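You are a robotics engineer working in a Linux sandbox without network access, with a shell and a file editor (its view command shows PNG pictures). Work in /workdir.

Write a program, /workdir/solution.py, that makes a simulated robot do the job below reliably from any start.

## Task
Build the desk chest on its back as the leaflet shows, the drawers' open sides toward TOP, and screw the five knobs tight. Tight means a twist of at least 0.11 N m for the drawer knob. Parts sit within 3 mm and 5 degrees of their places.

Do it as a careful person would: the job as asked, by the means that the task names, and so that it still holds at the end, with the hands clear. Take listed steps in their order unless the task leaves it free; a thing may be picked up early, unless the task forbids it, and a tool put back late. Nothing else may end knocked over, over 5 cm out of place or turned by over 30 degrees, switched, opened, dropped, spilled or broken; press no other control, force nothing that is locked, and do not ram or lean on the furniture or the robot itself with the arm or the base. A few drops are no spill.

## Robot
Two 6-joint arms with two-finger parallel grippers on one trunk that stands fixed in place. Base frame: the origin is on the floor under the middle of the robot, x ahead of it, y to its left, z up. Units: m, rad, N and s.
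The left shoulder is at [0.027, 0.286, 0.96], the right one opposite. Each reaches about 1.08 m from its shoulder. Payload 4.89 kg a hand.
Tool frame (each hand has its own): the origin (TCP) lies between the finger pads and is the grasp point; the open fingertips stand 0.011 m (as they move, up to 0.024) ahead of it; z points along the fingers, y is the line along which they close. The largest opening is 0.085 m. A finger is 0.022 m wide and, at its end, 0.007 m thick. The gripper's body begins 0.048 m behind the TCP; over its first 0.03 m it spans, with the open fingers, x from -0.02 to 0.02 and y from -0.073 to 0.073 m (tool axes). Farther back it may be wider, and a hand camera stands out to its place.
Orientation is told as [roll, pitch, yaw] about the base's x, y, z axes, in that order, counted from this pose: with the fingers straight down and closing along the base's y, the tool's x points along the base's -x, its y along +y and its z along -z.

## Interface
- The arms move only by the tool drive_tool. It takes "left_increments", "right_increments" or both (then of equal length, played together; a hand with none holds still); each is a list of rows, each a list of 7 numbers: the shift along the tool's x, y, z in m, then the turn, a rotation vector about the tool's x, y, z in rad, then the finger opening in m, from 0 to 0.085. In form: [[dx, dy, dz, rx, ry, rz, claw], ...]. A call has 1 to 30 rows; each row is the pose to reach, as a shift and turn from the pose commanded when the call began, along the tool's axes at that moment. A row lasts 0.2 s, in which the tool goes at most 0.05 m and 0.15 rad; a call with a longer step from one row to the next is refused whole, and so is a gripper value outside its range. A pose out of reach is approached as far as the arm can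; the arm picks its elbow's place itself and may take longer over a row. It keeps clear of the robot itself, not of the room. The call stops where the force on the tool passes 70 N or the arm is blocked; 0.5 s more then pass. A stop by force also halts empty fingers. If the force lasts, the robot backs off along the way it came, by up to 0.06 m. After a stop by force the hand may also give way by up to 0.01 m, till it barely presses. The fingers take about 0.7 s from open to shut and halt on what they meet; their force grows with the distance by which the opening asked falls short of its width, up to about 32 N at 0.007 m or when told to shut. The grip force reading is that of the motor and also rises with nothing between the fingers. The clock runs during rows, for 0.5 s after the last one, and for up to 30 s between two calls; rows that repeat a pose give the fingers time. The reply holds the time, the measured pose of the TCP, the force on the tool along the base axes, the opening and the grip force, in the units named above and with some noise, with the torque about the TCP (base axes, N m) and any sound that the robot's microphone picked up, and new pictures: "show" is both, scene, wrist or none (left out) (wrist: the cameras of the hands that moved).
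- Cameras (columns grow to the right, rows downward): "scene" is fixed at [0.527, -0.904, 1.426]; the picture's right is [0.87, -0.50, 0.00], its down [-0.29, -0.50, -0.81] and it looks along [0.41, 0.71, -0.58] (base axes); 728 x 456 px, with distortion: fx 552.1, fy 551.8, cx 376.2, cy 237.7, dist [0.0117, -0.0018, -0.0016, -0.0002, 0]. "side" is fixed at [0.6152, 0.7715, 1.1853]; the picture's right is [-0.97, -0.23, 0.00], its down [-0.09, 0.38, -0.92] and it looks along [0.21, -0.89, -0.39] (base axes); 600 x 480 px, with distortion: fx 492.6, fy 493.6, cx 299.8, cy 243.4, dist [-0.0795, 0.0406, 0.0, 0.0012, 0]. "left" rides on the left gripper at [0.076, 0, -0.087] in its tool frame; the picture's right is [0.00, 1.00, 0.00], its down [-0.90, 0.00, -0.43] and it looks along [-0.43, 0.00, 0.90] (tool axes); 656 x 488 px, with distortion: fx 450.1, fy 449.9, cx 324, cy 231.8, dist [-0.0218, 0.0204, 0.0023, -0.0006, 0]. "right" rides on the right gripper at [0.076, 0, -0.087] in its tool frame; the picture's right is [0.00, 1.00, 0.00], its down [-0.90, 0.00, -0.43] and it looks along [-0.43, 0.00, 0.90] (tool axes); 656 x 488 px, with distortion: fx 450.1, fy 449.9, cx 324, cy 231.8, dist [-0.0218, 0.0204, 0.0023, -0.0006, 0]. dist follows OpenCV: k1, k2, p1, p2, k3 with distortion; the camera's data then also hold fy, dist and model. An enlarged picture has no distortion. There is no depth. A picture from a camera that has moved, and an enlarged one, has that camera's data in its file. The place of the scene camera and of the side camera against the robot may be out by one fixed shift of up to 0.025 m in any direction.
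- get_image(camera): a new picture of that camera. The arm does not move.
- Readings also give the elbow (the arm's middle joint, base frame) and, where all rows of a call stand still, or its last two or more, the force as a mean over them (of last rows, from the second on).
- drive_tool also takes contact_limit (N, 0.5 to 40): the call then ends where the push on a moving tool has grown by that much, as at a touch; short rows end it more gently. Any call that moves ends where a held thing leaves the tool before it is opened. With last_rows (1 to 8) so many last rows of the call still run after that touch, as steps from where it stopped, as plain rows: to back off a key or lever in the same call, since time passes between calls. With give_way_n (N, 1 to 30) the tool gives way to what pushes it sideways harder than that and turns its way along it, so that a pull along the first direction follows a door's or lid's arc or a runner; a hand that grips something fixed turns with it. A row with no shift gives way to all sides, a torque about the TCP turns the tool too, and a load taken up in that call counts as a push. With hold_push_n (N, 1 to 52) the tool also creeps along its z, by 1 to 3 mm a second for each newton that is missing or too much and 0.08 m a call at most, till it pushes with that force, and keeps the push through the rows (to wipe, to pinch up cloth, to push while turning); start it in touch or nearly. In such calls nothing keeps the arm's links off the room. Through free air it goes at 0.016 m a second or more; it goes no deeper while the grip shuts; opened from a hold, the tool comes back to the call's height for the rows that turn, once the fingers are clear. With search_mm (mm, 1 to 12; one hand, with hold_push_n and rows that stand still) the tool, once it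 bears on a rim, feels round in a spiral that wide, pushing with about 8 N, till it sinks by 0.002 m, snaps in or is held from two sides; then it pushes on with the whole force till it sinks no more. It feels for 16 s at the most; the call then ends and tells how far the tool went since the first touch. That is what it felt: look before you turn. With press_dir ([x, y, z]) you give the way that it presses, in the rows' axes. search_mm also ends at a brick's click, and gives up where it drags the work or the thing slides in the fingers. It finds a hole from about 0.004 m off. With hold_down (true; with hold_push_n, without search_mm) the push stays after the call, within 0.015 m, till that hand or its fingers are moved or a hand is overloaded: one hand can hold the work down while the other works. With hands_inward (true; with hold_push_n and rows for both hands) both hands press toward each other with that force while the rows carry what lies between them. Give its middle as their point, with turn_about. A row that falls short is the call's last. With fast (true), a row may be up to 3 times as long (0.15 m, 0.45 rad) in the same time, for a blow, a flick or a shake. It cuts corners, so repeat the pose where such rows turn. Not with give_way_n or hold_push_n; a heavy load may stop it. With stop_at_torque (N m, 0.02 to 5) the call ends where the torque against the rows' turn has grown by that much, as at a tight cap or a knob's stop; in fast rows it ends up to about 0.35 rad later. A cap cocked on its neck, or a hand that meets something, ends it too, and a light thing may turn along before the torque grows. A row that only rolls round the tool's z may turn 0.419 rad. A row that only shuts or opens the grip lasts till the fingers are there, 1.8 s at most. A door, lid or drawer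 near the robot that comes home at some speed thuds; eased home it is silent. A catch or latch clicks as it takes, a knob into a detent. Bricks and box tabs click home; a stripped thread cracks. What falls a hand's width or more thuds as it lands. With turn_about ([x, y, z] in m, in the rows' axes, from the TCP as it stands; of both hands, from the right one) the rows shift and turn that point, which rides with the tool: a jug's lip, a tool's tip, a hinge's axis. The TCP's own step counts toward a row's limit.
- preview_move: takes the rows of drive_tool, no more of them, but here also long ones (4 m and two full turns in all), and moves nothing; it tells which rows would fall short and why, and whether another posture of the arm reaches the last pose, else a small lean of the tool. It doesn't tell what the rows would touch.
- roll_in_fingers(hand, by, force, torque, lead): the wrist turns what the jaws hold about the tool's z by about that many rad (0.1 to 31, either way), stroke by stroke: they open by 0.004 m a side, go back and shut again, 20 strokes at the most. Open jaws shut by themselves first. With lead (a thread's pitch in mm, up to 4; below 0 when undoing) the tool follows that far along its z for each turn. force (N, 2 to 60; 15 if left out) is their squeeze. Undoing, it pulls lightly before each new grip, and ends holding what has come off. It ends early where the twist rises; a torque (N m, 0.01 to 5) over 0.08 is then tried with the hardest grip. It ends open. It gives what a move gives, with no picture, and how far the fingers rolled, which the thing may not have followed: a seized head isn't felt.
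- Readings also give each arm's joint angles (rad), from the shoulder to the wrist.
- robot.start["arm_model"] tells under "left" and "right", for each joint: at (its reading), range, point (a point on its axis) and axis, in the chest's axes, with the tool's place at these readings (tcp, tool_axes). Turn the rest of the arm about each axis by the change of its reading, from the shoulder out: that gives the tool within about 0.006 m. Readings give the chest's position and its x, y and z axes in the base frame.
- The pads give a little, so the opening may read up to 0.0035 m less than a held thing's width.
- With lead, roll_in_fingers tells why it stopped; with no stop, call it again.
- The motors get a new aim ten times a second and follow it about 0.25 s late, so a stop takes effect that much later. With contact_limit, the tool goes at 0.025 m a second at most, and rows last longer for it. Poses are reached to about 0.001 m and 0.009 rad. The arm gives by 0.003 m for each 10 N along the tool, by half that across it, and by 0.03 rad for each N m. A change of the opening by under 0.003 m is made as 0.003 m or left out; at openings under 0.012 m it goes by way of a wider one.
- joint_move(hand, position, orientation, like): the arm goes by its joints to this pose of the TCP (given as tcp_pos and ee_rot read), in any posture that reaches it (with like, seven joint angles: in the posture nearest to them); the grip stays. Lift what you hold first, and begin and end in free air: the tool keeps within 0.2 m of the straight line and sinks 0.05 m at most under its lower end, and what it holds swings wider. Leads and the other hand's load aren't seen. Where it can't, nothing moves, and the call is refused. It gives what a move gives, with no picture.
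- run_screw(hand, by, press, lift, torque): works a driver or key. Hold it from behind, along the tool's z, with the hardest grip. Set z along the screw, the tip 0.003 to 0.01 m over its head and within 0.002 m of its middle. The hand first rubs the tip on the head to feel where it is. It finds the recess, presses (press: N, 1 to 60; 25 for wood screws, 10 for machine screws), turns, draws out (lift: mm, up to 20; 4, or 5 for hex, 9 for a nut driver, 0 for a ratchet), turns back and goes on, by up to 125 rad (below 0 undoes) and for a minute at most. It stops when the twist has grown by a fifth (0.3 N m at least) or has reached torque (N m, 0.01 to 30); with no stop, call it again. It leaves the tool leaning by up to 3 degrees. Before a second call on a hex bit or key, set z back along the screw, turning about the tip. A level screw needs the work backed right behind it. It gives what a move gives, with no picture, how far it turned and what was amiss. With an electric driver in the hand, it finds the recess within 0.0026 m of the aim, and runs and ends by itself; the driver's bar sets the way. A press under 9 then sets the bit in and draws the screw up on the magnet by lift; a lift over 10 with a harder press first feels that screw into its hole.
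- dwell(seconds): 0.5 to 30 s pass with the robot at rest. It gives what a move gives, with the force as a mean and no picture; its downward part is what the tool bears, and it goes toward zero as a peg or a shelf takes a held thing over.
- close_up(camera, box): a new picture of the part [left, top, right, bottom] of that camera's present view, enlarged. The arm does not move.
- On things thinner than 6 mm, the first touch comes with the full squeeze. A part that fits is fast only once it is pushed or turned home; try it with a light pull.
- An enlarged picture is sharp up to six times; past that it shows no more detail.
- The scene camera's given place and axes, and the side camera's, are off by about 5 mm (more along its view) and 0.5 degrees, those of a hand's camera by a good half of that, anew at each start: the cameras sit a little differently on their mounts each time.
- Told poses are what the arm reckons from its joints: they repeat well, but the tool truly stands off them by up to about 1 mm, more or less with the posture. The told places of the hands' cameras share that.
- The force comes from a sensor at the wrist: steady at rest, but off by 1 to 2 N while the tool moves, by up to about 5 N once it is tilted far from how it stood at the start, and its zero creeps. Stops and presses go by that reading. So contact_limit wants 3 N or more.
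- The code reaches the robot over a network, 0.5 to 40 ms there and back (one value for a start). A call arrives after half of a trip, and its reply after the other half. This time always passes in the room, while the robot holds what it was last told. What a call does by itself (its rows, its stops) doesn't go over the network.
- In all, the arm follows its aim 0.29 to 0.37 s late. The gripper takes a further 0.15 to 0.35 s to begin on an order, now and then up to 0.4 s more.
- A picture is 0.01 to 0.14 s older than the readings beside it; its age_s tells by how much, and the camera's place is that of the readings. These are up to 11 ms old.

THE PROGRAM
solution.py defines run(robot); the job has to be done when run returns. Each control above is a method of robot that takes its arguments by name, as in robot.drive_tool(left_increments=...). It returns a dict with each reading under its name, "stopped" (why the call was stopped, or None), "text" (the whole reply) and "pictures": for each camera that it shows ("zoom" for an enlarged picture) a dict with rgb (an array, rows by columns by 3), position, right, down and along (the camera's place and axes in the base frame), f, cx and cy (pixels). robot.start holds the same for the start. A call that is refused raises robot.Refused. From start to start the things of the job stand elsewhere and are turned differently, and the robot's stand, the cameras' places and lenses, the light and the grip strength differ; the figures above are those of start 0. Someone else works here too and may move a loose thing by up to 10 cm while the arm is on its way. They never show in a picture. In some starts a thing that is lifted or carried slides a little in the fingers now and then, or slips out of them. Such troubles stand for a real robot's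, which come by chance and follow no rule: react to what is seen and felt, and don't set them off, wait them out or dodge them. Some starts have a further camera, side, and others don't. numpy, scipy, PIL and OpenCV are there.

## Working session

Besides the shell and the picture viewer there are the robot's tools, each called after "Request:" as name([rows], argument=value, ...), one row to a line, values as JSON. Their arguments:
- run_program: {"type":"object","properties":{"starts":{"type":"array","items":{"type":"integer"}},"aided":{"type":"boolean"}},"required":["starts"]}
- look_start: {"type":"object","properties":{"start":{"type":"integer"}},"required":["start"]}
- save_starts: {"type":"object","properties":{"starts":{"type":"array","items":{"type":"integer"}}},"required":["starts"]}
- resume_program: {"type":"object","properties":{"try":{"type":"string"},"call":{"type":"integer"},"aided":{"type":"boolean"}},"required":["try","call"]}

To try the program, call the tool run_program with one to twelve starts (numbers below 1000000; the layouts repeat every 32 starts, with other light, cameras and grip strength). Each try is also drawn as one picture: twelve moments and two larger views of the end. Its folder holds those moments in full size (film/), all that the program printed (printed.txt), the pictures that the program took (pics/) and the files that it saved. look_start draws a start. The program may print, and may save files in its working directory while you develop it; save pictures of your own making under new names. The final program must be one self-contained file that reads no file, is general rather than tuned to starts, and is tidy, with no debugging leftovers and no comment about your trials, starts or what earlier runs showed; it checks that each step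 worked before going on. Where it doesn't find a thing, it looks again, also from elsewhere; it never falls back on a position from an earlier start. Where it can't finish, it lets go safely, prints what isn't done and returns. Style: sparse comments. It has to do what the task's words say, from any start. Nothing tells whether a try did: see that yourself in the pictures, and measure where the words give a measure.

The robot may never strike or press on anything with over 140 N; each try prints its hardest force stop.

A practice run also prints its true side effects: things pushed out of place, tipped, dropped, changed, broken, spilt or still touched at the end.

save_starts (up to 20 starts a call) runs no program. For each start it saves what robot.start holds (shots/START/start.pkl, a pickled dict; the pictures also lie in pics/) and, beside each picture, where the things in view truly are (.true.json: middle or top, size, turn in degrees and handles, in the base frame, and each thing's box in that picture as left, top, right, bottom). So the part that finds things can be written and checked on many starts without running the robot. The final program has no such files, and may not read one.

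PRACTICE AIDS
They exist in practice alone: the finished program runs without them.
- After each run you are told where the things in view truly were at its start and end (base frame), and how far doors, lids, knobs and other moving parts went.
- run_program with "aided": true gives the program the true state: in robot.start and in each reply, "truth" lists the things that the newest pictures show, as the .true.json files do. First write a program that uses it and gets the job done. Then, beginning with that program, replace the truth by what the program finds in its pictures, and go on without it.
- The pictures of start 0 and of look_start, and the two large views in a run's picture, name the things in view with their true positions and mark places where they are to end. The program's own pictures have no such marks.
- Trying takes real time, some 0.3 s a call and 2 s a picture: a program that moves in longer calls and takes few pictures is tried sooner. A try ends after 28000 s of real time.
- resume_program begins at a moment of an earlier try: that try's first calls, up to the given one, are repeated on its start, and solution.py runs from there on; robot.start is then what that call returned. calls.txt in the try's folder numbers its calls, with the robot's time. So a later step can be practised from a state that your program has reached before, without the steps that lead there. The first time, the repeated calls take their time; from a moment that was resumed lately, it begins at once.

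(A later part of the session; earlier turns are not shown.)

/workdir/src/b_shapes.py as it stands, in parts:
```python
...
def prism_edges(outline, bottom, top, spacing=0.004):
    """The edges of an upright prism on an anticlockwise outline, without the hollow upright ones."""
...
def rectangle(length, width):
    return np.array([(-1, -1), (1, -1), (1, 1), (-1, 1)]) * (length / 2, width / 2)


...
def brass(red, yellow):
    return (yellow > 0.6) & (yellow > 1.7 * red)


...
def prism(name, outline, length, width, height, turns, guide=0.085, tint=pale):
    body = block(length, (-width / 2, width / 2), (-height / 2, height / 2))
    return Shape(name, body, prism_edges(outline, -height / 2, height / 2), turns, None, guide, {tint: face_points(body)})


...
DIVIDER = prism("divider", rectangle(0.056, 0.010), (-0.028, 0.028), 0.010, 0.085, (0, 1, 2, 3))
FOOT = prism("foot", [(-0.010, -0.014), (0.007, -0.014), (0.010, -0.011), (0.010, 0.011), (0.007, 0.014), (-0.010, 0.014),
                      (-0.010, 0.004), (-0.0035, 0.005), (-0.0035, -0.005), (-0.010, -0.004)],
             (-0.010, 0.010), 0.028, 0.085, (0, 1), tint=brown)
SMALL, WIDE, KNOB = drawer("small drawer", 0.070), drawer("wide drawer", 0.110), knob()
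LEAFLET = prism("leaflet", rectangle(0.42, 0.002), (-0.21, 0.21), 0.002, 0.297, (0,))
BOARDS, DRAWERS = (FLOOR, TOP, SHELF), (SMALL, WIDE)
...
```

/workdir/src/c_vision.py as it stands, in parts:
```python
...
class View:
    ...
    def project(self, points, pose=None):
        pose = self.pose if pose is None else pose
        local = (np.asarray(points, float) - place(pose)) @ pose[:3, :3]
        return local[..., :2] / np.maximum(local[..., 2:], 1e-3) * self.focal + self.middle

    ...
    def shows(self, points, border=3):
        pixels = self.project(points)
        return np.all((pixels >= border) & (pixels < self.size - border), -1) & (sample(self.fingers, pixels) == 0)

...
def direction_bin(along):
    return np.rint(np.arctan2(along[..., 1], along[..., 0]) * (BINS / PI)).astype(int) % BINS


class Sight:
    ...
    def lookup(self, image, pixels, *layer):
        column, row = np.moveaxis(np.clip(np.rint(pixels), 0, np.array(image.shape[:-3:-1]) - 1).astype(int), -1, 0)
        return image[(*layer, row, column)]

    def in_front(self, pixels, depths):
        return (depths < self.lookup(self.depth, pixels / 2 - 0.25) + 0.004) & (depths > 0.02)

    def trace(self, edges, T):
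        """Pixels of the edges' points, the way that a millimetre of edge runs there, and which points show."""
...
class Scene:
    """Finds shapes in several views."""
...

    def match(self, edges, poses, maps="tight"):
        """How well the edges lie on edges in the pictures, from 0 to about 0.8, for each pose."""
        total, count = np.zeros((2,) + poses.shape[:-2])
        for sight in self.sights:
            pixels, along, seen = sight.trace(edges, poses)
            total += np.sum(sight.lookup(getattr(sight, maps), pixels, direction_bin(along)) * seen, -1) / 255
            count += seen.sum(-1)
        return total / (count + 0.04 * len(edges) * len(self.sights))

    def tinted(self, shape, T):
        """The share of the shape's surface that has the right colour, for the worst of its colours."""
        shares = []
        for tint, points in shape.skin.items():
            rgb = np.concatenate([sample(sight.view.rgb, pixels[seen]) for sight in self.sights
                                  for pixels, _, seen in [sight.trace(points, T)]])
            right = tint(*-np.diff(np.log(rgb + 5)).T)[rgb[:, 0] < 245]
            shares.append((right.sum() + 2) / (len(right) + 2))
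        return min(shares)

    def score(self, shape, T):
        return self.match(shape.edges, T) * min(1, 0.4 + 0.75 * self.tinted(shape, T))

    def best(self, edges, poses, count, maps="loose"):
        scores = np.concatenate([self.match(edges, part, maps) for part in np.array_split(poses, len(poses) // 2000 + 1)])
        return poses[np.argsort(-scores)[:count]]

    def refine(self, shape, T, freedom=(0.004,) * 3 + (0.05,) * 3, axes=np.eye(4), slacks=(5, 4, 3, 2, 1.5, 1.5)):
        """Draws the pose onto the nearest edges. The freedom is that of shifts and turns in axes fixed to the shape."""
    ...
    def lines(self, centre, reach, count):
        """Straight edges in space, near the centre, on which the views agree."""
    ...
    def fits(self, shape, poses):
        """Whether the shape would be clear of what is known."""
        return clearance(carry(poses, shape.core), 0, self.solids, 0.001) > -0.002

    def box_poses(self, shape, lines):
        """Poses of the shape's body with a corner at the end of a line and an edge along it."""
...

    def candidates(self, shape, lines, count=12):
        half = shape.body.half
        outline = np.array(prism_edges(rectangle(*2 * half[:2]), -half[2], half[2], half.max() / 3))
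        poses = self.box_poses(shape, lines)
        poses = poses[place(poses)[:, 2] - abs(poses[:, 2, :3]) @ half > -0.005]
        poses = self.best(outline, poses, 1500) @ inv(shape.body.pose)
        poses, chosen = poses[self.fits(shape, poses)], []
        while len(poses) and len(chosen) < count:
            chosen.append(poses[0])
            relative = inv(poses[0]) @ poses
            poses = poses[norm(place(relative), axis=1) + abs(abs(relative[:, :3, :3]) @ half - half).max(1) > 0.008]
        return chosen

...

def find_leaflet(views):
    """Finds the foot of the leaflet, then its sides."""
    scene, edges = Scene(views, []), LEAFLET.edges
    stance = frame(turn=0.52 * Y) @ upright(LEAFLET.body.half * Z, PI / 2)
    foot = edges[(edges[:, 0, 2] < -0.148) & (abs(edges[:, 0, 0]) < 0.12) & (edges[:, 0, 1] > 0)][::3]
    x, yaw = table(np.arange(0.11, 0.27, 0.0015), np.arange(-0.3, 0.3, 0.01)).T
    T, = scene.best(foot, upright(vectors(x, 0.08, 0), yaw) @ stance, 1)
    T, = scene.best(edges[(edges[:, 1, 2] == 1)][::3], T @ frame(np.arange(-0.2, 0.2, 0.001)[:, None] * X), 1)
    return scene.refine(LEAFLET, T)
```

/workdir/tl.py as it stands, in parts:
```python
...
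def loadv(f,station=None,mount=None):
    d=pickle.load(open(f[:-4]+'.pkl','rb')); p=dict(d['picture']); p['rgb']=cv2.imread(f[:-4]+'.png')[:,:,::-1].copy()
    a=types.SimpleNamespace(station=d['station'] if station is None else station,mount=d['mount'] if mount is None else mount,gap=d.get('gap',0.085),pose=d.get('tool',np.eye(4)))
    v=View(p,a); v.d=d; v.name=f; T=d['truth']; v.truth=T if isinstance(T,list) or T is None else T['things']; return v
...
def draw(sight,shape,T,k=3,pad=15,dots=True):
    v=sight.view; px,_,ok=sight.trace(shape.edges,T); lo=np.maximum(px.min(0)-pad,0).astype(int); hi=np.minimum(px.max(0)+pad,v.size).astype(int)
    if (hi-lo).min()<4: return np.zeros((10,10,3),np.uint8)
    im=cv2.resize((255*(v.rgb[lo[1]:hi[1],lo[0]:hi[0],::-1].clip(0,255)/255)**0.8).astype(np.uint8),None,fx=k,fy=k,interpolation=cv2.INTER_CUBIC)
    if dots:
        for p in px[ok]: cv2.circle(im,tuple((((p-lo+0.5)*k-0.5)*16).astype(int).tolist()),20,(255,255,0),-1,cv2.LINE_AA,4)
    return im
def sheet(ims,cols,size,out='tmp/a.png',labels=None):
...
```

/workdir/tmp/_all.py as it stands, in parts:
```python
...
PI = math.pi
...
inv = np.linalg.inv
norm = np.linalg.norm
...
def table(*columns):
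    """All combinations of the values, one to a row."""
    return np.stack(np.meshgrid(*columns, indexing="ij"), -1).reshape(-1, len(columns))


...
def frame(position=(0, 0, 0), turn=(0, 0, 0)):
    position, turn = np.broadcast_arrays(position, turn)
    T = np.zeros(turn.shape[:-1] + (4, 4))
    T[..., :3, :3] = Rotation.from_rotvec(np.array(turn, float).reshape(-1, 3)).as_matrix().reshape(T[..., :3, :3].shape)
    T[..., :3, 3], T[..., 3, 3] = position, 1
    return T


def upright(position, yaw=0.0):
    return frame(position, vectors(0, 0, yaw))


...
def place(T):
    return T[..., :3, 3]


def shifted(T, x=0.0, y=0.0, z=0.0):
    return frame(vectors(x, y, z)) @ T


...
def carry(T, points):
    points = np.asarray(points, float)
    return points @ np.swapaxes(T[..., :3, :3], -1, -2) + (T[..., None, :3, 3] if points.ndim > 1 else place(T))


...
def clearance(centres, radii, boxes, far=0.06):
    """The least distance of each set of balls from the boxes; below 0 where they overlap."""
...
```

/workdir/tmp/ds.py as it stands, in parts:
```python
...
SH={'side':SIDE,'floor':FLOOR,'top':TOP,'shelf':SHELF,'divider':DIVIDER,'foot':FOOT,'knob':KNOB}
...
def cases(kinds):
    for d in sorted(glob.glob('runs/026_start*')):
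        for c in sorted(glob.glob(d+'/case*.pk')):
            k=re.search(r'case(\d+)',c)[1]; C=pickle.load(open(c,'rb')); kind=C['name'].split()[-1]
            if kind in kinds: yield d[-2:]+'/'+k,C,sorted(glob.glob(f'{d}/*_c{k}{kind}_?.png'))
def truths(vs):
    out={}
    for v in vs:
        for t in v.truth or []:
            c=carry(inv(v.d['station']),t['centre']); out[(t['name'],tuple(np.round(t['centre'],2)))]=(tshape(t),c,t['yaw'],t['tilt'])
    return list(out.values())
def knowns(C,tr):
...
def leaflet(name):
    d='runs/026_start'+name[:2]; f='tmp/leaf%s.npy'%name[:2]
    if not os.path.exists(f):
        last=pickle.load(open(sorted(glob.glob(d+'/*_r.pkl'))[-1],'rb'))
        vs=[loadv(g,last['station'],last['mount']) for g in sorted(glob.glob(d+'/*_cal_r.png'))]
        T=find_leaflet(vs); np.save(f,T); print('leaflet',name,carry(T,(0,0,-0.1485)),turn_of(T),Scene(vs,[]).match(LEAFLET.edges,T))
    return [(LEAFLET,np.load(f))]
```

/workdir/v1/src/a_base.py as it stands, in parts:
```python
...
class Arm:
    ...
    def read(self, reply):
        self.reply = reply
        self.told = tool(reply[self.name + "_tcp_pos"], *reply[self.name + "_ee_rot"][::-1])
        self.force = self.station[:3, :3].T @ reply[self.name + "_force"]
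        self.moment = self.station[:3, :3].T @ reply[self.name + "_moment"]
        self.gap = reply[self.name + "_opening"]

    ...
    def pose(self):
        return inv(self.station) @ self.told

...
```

View /workdir/tmp/a.png

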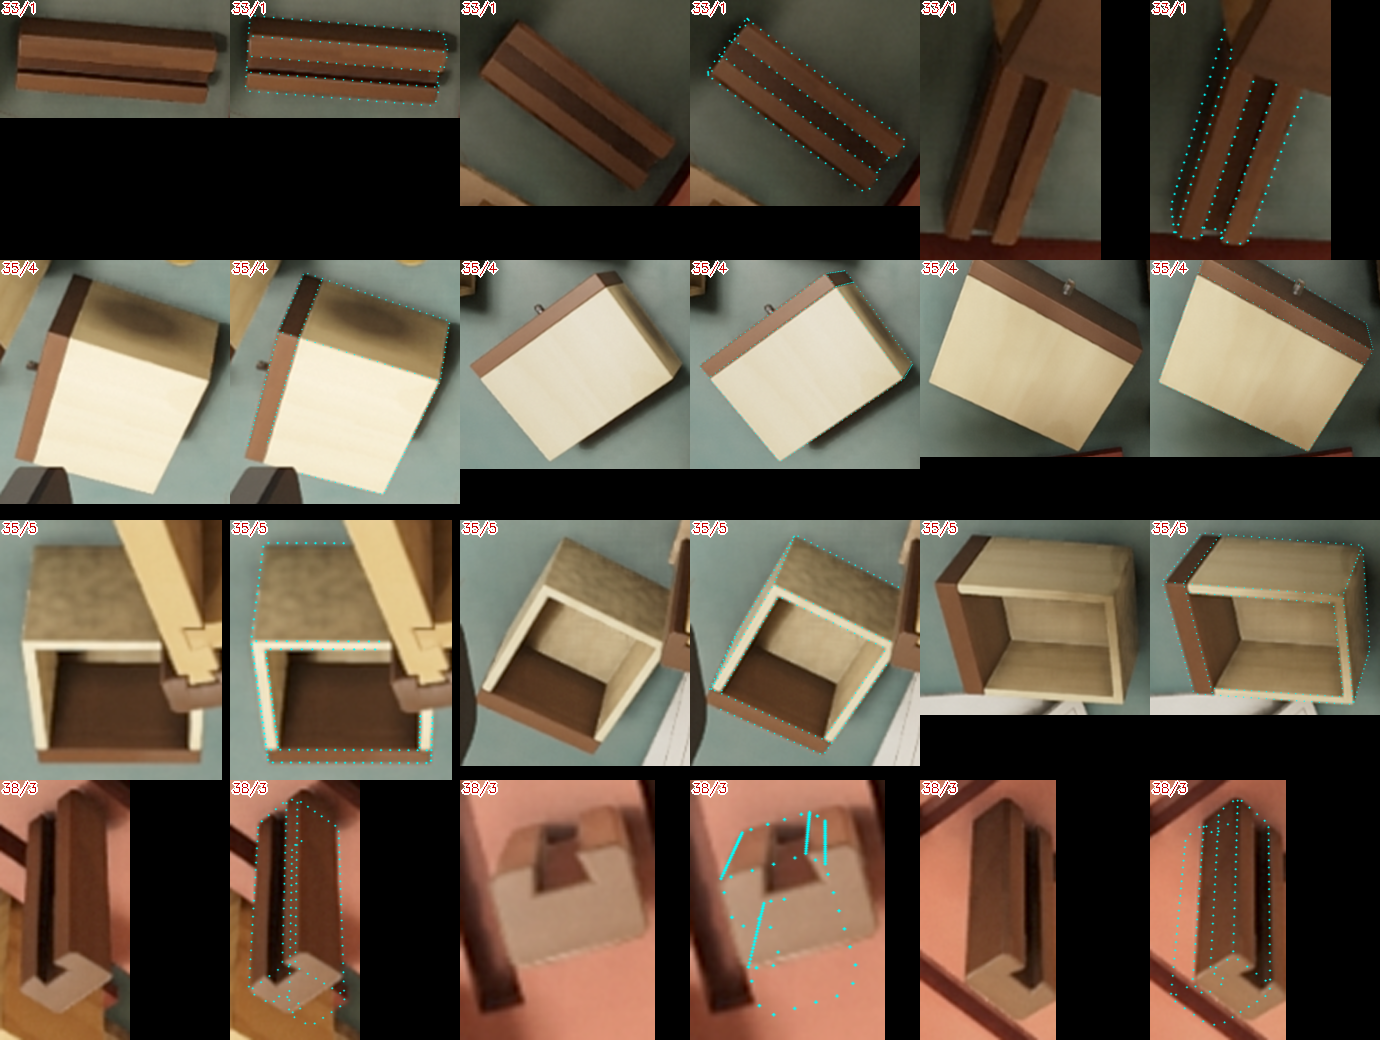

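```bash
cd /workdir && python3 - <<'P'
s=open('src/b_shapes.py').read()
a=s.index('FOOT = prism'); b=s.index('SMALL, WIDE, KNOB')
s=s[:a]+'''FOOT = prism("foot", [*rectangle(0.0194, 0.0274), (-0.0097, 0.004), (-0.0035, 0.005), (-0.0035, -0.005), (-0.0097, -0.004)],
             (-0.010, 0.010), 0.028, 0.085, (0, 1), tint=brown)
'''+s[b:]
open('src/b_shapes.py','w').write(s)
s=open('src/c_vision.py').read()
a=s.index('    def match(self'); b=s.index('    def tinted')
s=s[:a]+'''    def tally(self, edges, poses, maps="tight"):
        """For each pose, how much of the edges lies on edges in the pictures, and how much of them shows."""
        total, count = np.zeros((2,) + poses.shape[:-2])
        for sight in self.sights:
            pixels, along, seen = sight.trace(edges, poses)
            weights = seen * np.minimum(norm(along, axis=-1), 1) / len(edges) / len(self.sights)
            total += np.sum(sight.lookup(getattr(sight, maps), pixels, direction_bin(along)) * weights, -1) / 255
            count += weights.sum(-1)
        return total, count

    def match(self, edges, poses, maps="tight"):
        total, count = self.tally(edges, poses, maps)
        return total / (count + 0.04)

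'''+s[b:]
a=s.index('    def candidates'); b=s.index('def find_leaflet')
s=s[:a]+'''    def box_candidates(self, shape, lines):
        half = shape.body.half
        outline = np.array(prism_edges(rectangle(*2 * half[:2]), -half[2], half[2], half.max() / 3))
        poses = self.box_poses(shape, lines)
        poses = self.best(outline, poses[place(poses)[:, 2] - abs(poses[:, 2, :3]) @ half > -0.005], 1500)
        poses = poses[self.fits(shape, poses @ inv(shape.body.pose))][:500]
        return (poses[:, None] @ shape.variants @ inv(shape.body.pose)).reshape(-1, 4, 4)

    def knob_candidates(self, centre, reach):
        """Knobs in all attitudes, round the places that look like brass in all views."""
        steps = np.arange(-reach, reach, 0.005)
        spots = table(centre[0] + steps, centre[1] + steps, np.arange(0.0115, 0.125, 0.005))
        votes, seen = np.zeros((2, len(spots)))
        for sight in self.sights:
            view = sight.view
            shiny = brass(*np.moveaxis(-np.diff(np.log(view.rgb + 5)), -1, 0)) | (view.rgb[..., 1] > 250)
            pixels = view.project(spots)
            shown = sight.in_front(pixels, (spots - view.eye) @ view.pose[:3, 2])
            shiny = np.float32(shiny)
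            blob = cv2.GaussianBlur(shiny, (0, 0), 5) - 0.7 * cv2.blur(shiny, (70, 70))
            votes, seen = votes + sight.lookup(blob, pixels) * shown, seen + shown
        votes = votes / (seen + 0.7) * (seen >= 2) * (clearance(spots[:, None], 0.007, self.solids, 0.001) > 0)
        tilts = [(tilt, yaw) for tilt in np.linspace(0, PI, 13) for yaw in np.linspace(0, 2 * PI, 1 + round(24 * math.sin(tilt)), False)]
        attitudes = np.array([upright(0 * X, yaw) @ frame(turn=tilt * Y) for tilt, yaw in tilts])
        poses = [np.zeros((0, 4, 4))]
        while len(poses) < 9 and votes.max() > 0.2:
            spot = spots[votes.argmax()]
            votes[norm(spots - spot, axis=1) < 0.018] = 0
            near = self.best(KNOB.edges[::2], (frame(spot + table(*[(-0.003, 0, 0.003)] * 3))[:, None] @ attitudes).reshape(-1, 4, 4), 200)
            poses += [np.array(distinct(KNOB, near, 6))]
        return np.concatenate(poses)

    def variant(self, shape, T):
        """The best fit among the ways that the shape can lie in the box that it fills at T."""
        poses = [self.refine(shape, T @ shape.body.pose @ turn @ inv(shape.body.pose), slacks=(3, 2, 1.5, 1.5))
                 for turn in shape.variants]
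        total, count = self.tally(shape.edges, np.array(poses))
        return poses[np.argmax(total * [min(1, 0.4 + 0.75 * self.tinted(shape, T)) for T in poses] - 0.35 * count)]

    def search(self, shape, centre, reach, count=10):
        """Likely poses of the shape near the centre, each with its score, the best first."""
        if shape is KNOB:
            poses = [self.refine(KNOB, T, (0.004,) * 3 + (0.2, 0.2, 0), slacks=(4, 3, 2, 1.5)) for T in self.knob_candidates(centre, reach)]
        else:
            poses = self.box_candidates(shape, self.lines(centre, reach, 5 * count))
            poses = distinct(shape, self.best(shape.edges[::3], poses, len(poses)), count)
            poses = [self.variant(shape, self.refine(shape, T)) for T in poses]
        return sorted([(self.score(shape, T), T) for T in poses if self.fits(shape, T)], key=lambda pair: -pair[0])


def distinct(shape, poses, count):
    """The first few of the poses that are not nearly the same as one before them."""
    chosen = []
    while len(poses) and len(chosen) < count:
        chosen.append(poses[0])
        relative, half = inv(poses[0]) @ poses, shape.body.half
        swing = 0.012 * norm(relative[:, :3, 2] - Z, axis=1) if shape is KNOB else abs(abs(relative[:, :3, :3]) @ half - half).max(1)
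        poses = poses[norm(place(relative), axis=1) + swing > 0.008]
    return chosen


'''+s[b:]
open('src/c_vision.py','w').write(s)
P
cat > tmp/v1.py <<'P'
exec(open('tl.py').read()); exec(open('tmp/ds.py').read())
ims=[];labs=[]
for name,C,fs in cases(sys.argv[1].split(',')):
    if len(sys.argv)>2 and name not in sys.argv[2].split(','): continue
    t0=time.time(); vs=[loadv(f) for f in fs]; tr=truths(vs); kn=knowns(C,tr)+leaflet(name)
    kind=C['name'].split()[-1]; shapes=DRAWERS if kind=='drawer' else [SH[kind]]
    if kind=='knob':
        kn+=[(KNOB,shifted(T,z=0.0115)) for T in C['knobs']]; sc=Scene(vs,kn); res=sc.search(KNOB,C['p'],0.16)
        if res: 
            T=res[0][1]; ims.append(draw(sc.sights[3],KNOB,T,5,8)); labs.append(name+' %.2f %d'%(res[0][0],np.degrees(np.arccos(T[2,2]))))
        print(name,' '.join('%.2f:%d@%d'%(s,np.degrees(np.arccos(T[2,2])),T[2,3]*1000) for s,T in res[:4]),'t %.1f'%(time.time()-t0)); continue
    stray=[x for x in tr if x[0] in shapes and not any(norm(x[1]-place(T))<0.007 for s,T in kn)]
    if not stray: print(name,'not in truth'); continue
    shape,c,yaw,tilt=min(stray,key=lambda x:norm(x[1]-C['p']))
    sc=Scene(vs,kn); res=sc.search(shape,C['p'],0.2)
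    err=lambda T:min(norm(carry(T,(0,0,0.0045*(kind=='drawer')))-x[1]) for x in stray if x[0] is shape)*1000
    res=[r for i,r in enumerate(res) if all(norm(place(r[1])-place(q[1]))>0.01 for q in res[:i])]
    T=res[0][1] if res else np.eye(4)
    print(name,shape.name[:5],'tilt',tilt,round(np.degrees(np.arccos(T[2,2]))),'yaw',yaw,round(np.degrees(np.arctan2(T[1,0],T[0,0]))),' '.join('%.2f:%.0f'%(s,err(T)) for s,T in res[:3]),'t %.0f'%(time.time()-t0))
    if res: ims.append(draw(sc.sights[3],shape,res[0][1])); labs.append(name)
sheet(ims,9,(150,150),'tmp/%s.png'%sys.argv[1][:4],labels=labs)
P
(python3 tmp/v1.py foot,drawer > tmp/o1.txt &  python3 tmp/v1.py knob > tmp/o2.txt; wait); cat tmp/o1.txt tmp/o2.txt | grep -v leaflet
```

```text
33/1 foot tilt 90 90 yaw -6.0 3 0.74:2 0.52:13 t 7
33/2 foot tilt 0 90 yaw -90.0 -179 0.65:3 t 5
33/6 wide  tilt 83 83 yaw 178.0 177 0.63:2 0.53:200 0.52:203 t 7
33/7 wide  tilt 90 90 yaw 168.0 168 0.67:1 0.56:359 0.39:217 t 7
33/8 wide  tilt 90 90 yaw 6.0 6 0.57:1 0.52:2 0.47:283 t 8
34/7 wide  tilt 90 90 yaw -113.0 -113 0.52:2 0.34:20 t 6
34/8 small tilt 92 92 yaw -180.0 -180 0.46:1 0.43:181 0.37:1 t 5
34/9 wide  tilt 0 0 yaw 50.0 50 0.45:1 0.32:10 t 6
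35/4 wide  tilt 90 90 yaw -39.0 -39 0.67:2 0.30:64 0.25:12 t 6
35/5 small tilt 90 90 yaw -104.0 -104 0.65:2 0.47:204 0.36:146 t 5
35/6 wide  tilt 53 53 yaw -180.0 -180 0.68:2 0.46:2 0.37:209 t 6
37/7 small tilt 90 90 yaw 132.0 132 0.71:3 0.58:3 0.31:8 t 6
37/8 small tilt 90 90 yaw -137.0 132 0.71:3 0.55:3 0.55:2 t 6
38/2 foot tilt 20 92 yaw -97.0 -48 0.57:139 0.21:248 0.21:255 t 4
38/3 foot tilt 0 180 yaw -90.0 3 0.52:10 0.47:16 0.45:21 t 4
38/7 small tilt 90 90 yaw 173.0 179 0.53:1 0.48:11 0.37:15 t 5
38/8 small tilt 89 89 yaw 82.0 82 0.70:2 0.50:2 0.33:12 t 5
38/9 small tilt 89 89 yaw 82.0 82 0.67:2 0.66:1 0.59:2 t 8
39/2 foot tilt 0 0 yaw -91.0 1 0.60:1 0.48:245 0.41:237 t 4
39/6 wide  tilt 114 57 yaw -130.0 -91 0.37:357 0.30:355 0.29:334 t 6
39/7 small tilt 90 90 yaw -44.0 -44 0.61:2 0.23:10 0.21:13 t 6
39/8 wide  tilt 90 114 yaw 37.0 -130 0.59:2 0.56:1 0.24:10 t 5
41/7 small tilt 90 90 yaw 47.0 141 0.52:1 0.34:13 0.34:14 t 5
41/8 small tilt 90 90 yaw -38.0 -38 0.61:1 0.19:11 t 5
41/9 wide  tilt 110 110 yaw 171.0 171 0.61:2 t 5
42/6 wide  tilt 0 0 yaw -81.0 -81 0.55:2 t 6
42/7 small tilt 93 93 yaw 65.0 65 0.62:2 0.27:12 t 6
42/8 wide  tilt 0 0 yaw -77.0 -77 0.51:2 0.38:10 0.35:74 t 6
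43/1 foot tilt 0 0 yaw -90.0 2 0.68:2 0.57:81 0.56:60 t 4
43/2 foot tilt 0 1 yaw -90.0 0 0.66:1 0.45:10 0.41:8 t 3
43/6 small tilt 0 0 yaw -158.0 -157 0.70:2 0.38:14 t 6
43/7 small tilt 0 0 yaw -170.0 -170 0.62:1 0.50:275 0.28:289 t 7
43/8 wide  tilt 90 72 yaw -59.0 -29 0.38:57 0.38:47 0.32:1 t 6
45/1 foot tilt 115 115 yaw 48.0 5 0.52:5 0.45:199 0.34:181 t 5
45/2 foot tilt 0 180 yaw -91.0 3 0.50:9 0.50:6 0.24:90 t 3
45/6 small tilt 90 90 yaw -129.0 -129 0.60:1 0.27:10 t 4
45/7 small tilt 90 90 yaw 173.0 173 0.60:0 0.25:19 t 5
45/8 wide  tilt 100 100 yaw -54.0 -54 0.61:1 0.37:14 0.33:13 t 5
46/7 small tilt 90 91 yaw 160.0 160 0.66:2 0.59:122 t 4
46/8 small tilt 90 90 yaw -132.0 160 0.75:2 0.68:2 0.29:9 t 4
46/9 small tilt 90 90 yaw 160.0 160 0.68:2 0.61:2 0.57:121 t 4
47/4 small tilt 90 90 yaw -53.0 -52 0.61:2 t 5
47/5 small tilt 90 90 yaw -163.0 -163 0.61:1 0.57:305 t 4
33/3 0.66:78@9 0.61:103@9 0.54:20@12 0.53:46@9 t 8.3
33/4 0.66:77@10 0.57:26@8 0.53:151@13 0.53:166@8 t 7.1
33/5 0.46:168@11 0.45:14@7 0.44:10@10 0.44:85@11 t 8.0
34/4 0.71:2@11 0.71:1@12 0.69:5@12 0.69:1@11 t 7.2
34/5 0.69:1@11 0.66:76@10 0.60:31@12 0.60:106@10 t 7.1
34/6 0.70:0@11 0.70:1@11 0.67:1@11 0.64:8@12 t 7.2
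35/1 0.75:175@10 0.74:175@10 0.67:7@10 0.65:27@10 t 7.4
35/2 0.49:11@22 0.45:42@21 0.44:11@18 0.42:100@19 t 5.3
35/3 0.64:94@11 0.55:165@9 0.54:11@9 0.54:30@12 t 5.0
37/4 0.78:178@11 0.78:177@10 0.68:158@11 0.65:8@11 t 5.4
37/5 0.76:178@11 0.76:178@11 0.65:9@13 0.64:29@12 t 5.7
37/6 0.78:179@11 0.78:178@11 0.77:178@11 0.67:10@11 t 6.3
38/4 0.48:46@112 0.47:45@114 0.46:26@118 0.45:89@111 t 5.1
38/5 0.51:58@22 0.51:24@19 0.48:14@20 0.47:50@24 t 5.3
38/6 0.50:60@21 0.48:47@26 0.47:2@17 0.46:17@23 t 5.7
39/3 0.61:84@10 0.58:13@7 0.55:118@9 0.54:15@8 t 5.4
39/4 0.68:0@12 0.63:84@10 0.62:35@14 0.58:33@13 t 6.1
39/5 0.67:0@13 0.60:84@11 0.56:121@9 0.53:14@9 t 6.1
41/4 0.70:3@11 0.58:21@11 0.58:16@9 0.56:10@14 t 5.8
41/5 0.69:1@11 0.69:3@11 0.68:1@11 0.60:34@13 t 5.7
41/6 0.72:1@11 0.70:3@11 0.70:3@11 0.69:3@10 t 5.1
42/4 0.50:46@24 0.48:14@17 0.47:11@24 0.47:162@17 t 6.0
42/5 0.70:1@12 0.60:30@13 0.60:35@13 0.59:21@13 t 5.8
43/3 0.71:0@12 0.71:0@12 0.70:3@12 0.61:31@14 t 5.6
43/4 0.78:177@19 0.78:179@20 0.67:26@19 0.66:30@19 t 5.9
43/5 0.77:178@19 0.73:172@19 0.64:161@19 0.62:151@21 t 5.3
45/3 0.79:177@10 0.79:178@10 0.71:9@11 0.70:29@11 t 5.4
45/4 0.76:178@11 0.75:177@10 0.68:5@11 0.67:27@11 t 5.2
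45/5 0.79:178@10 0.79:177@10 0.69:27@9 0.67:20@8 t 5.0
46/4 0.74:176@21 0.73:177@21 0.73:179@21 0.71:174@22 t 6.4
46/5 0.75:177@20 0.74:178@21 0.70:169@21 0.70:170@20 t 6.4
46/6 0.69:1@12 0.56:19@9 0.55:46@33 0.55:158@19 t 6.1
47/1 0.47:29@114 0.46:24@112 0.46:125@112 0.44:13@112 t 6.6
47/2 0.50:107@21 0.48:122@18 0.48:34@24 0.47:29@114 t 4.7
47/3 0.55:7@107 0.53:121@25 0.52:17@20 0.50:1@19 t 4.6
```

View /workdir/tmp/knob.png

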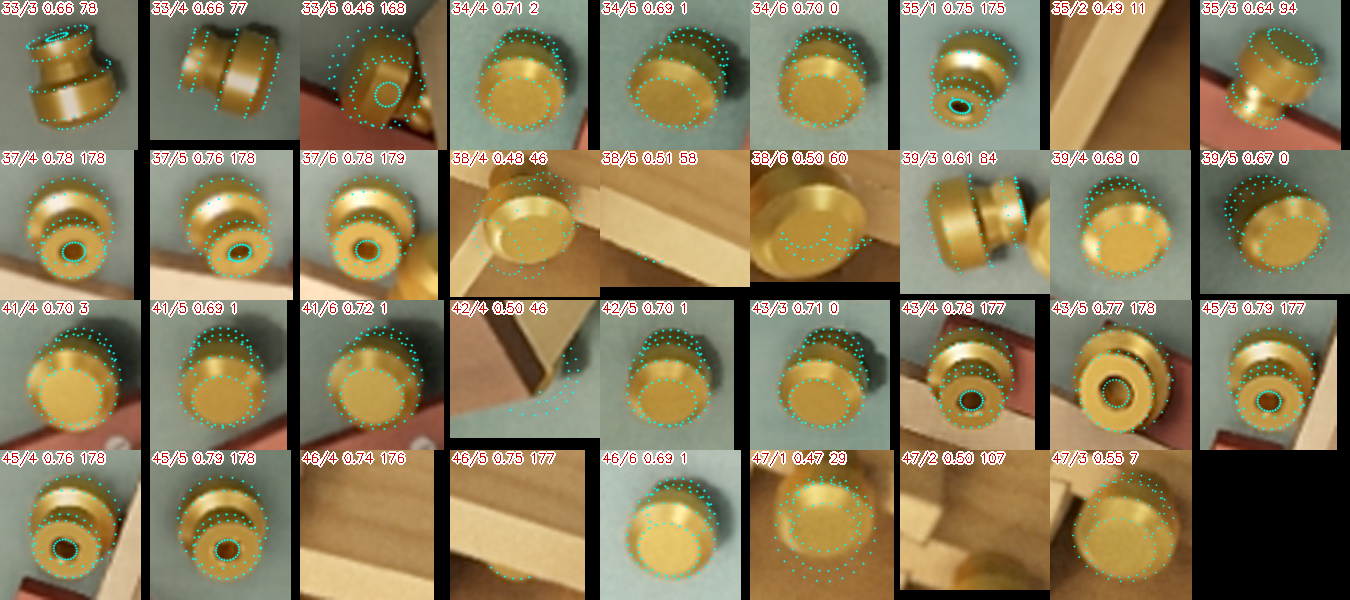

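```bash
cd /workdir; ls; ls src v1/src; wc -l src/* v1/src/*
```

```text
an.py
b.sh
ba.py
ba2.py
core0.py
exp.py
mont.py
pics
reach.py
rs.sh
runs
rv.sh
shots
solution.py
src
start0
tl.py
tmp
v1
src:
a_base.py
b_shapes.py
c_vision.py
dev.py

v1/src:
a_base.py
b_station.py
c_loose.py
d_carcass.py
dev.py
e_drawers.py
f_knobs.py
g_job.py
x1.py
x2.py
x3.py
x4.py
x5.py
   146 src/a_base.py
   138 src/b_shapes.py
   351 src/c_vision.py
    41 src/dev.py
   402 v1/src/a_base.py
   105 v1/src/b_station.py
   110 v1/src/c_loose.py
   192 v1/src/d_carcass.py
    41 v1/src/dev.py
   178 v1/src/e_drawers.py
   176 v1/src/f_knobs.py
    58 v1/src/g_job.py
    21 v1/src/x1.py
    26 v1/src/x2.py
    71 v1/src/x3.py
    71 v1/src/x4.py
    35 v1/src/x5.py
  2162 total
```

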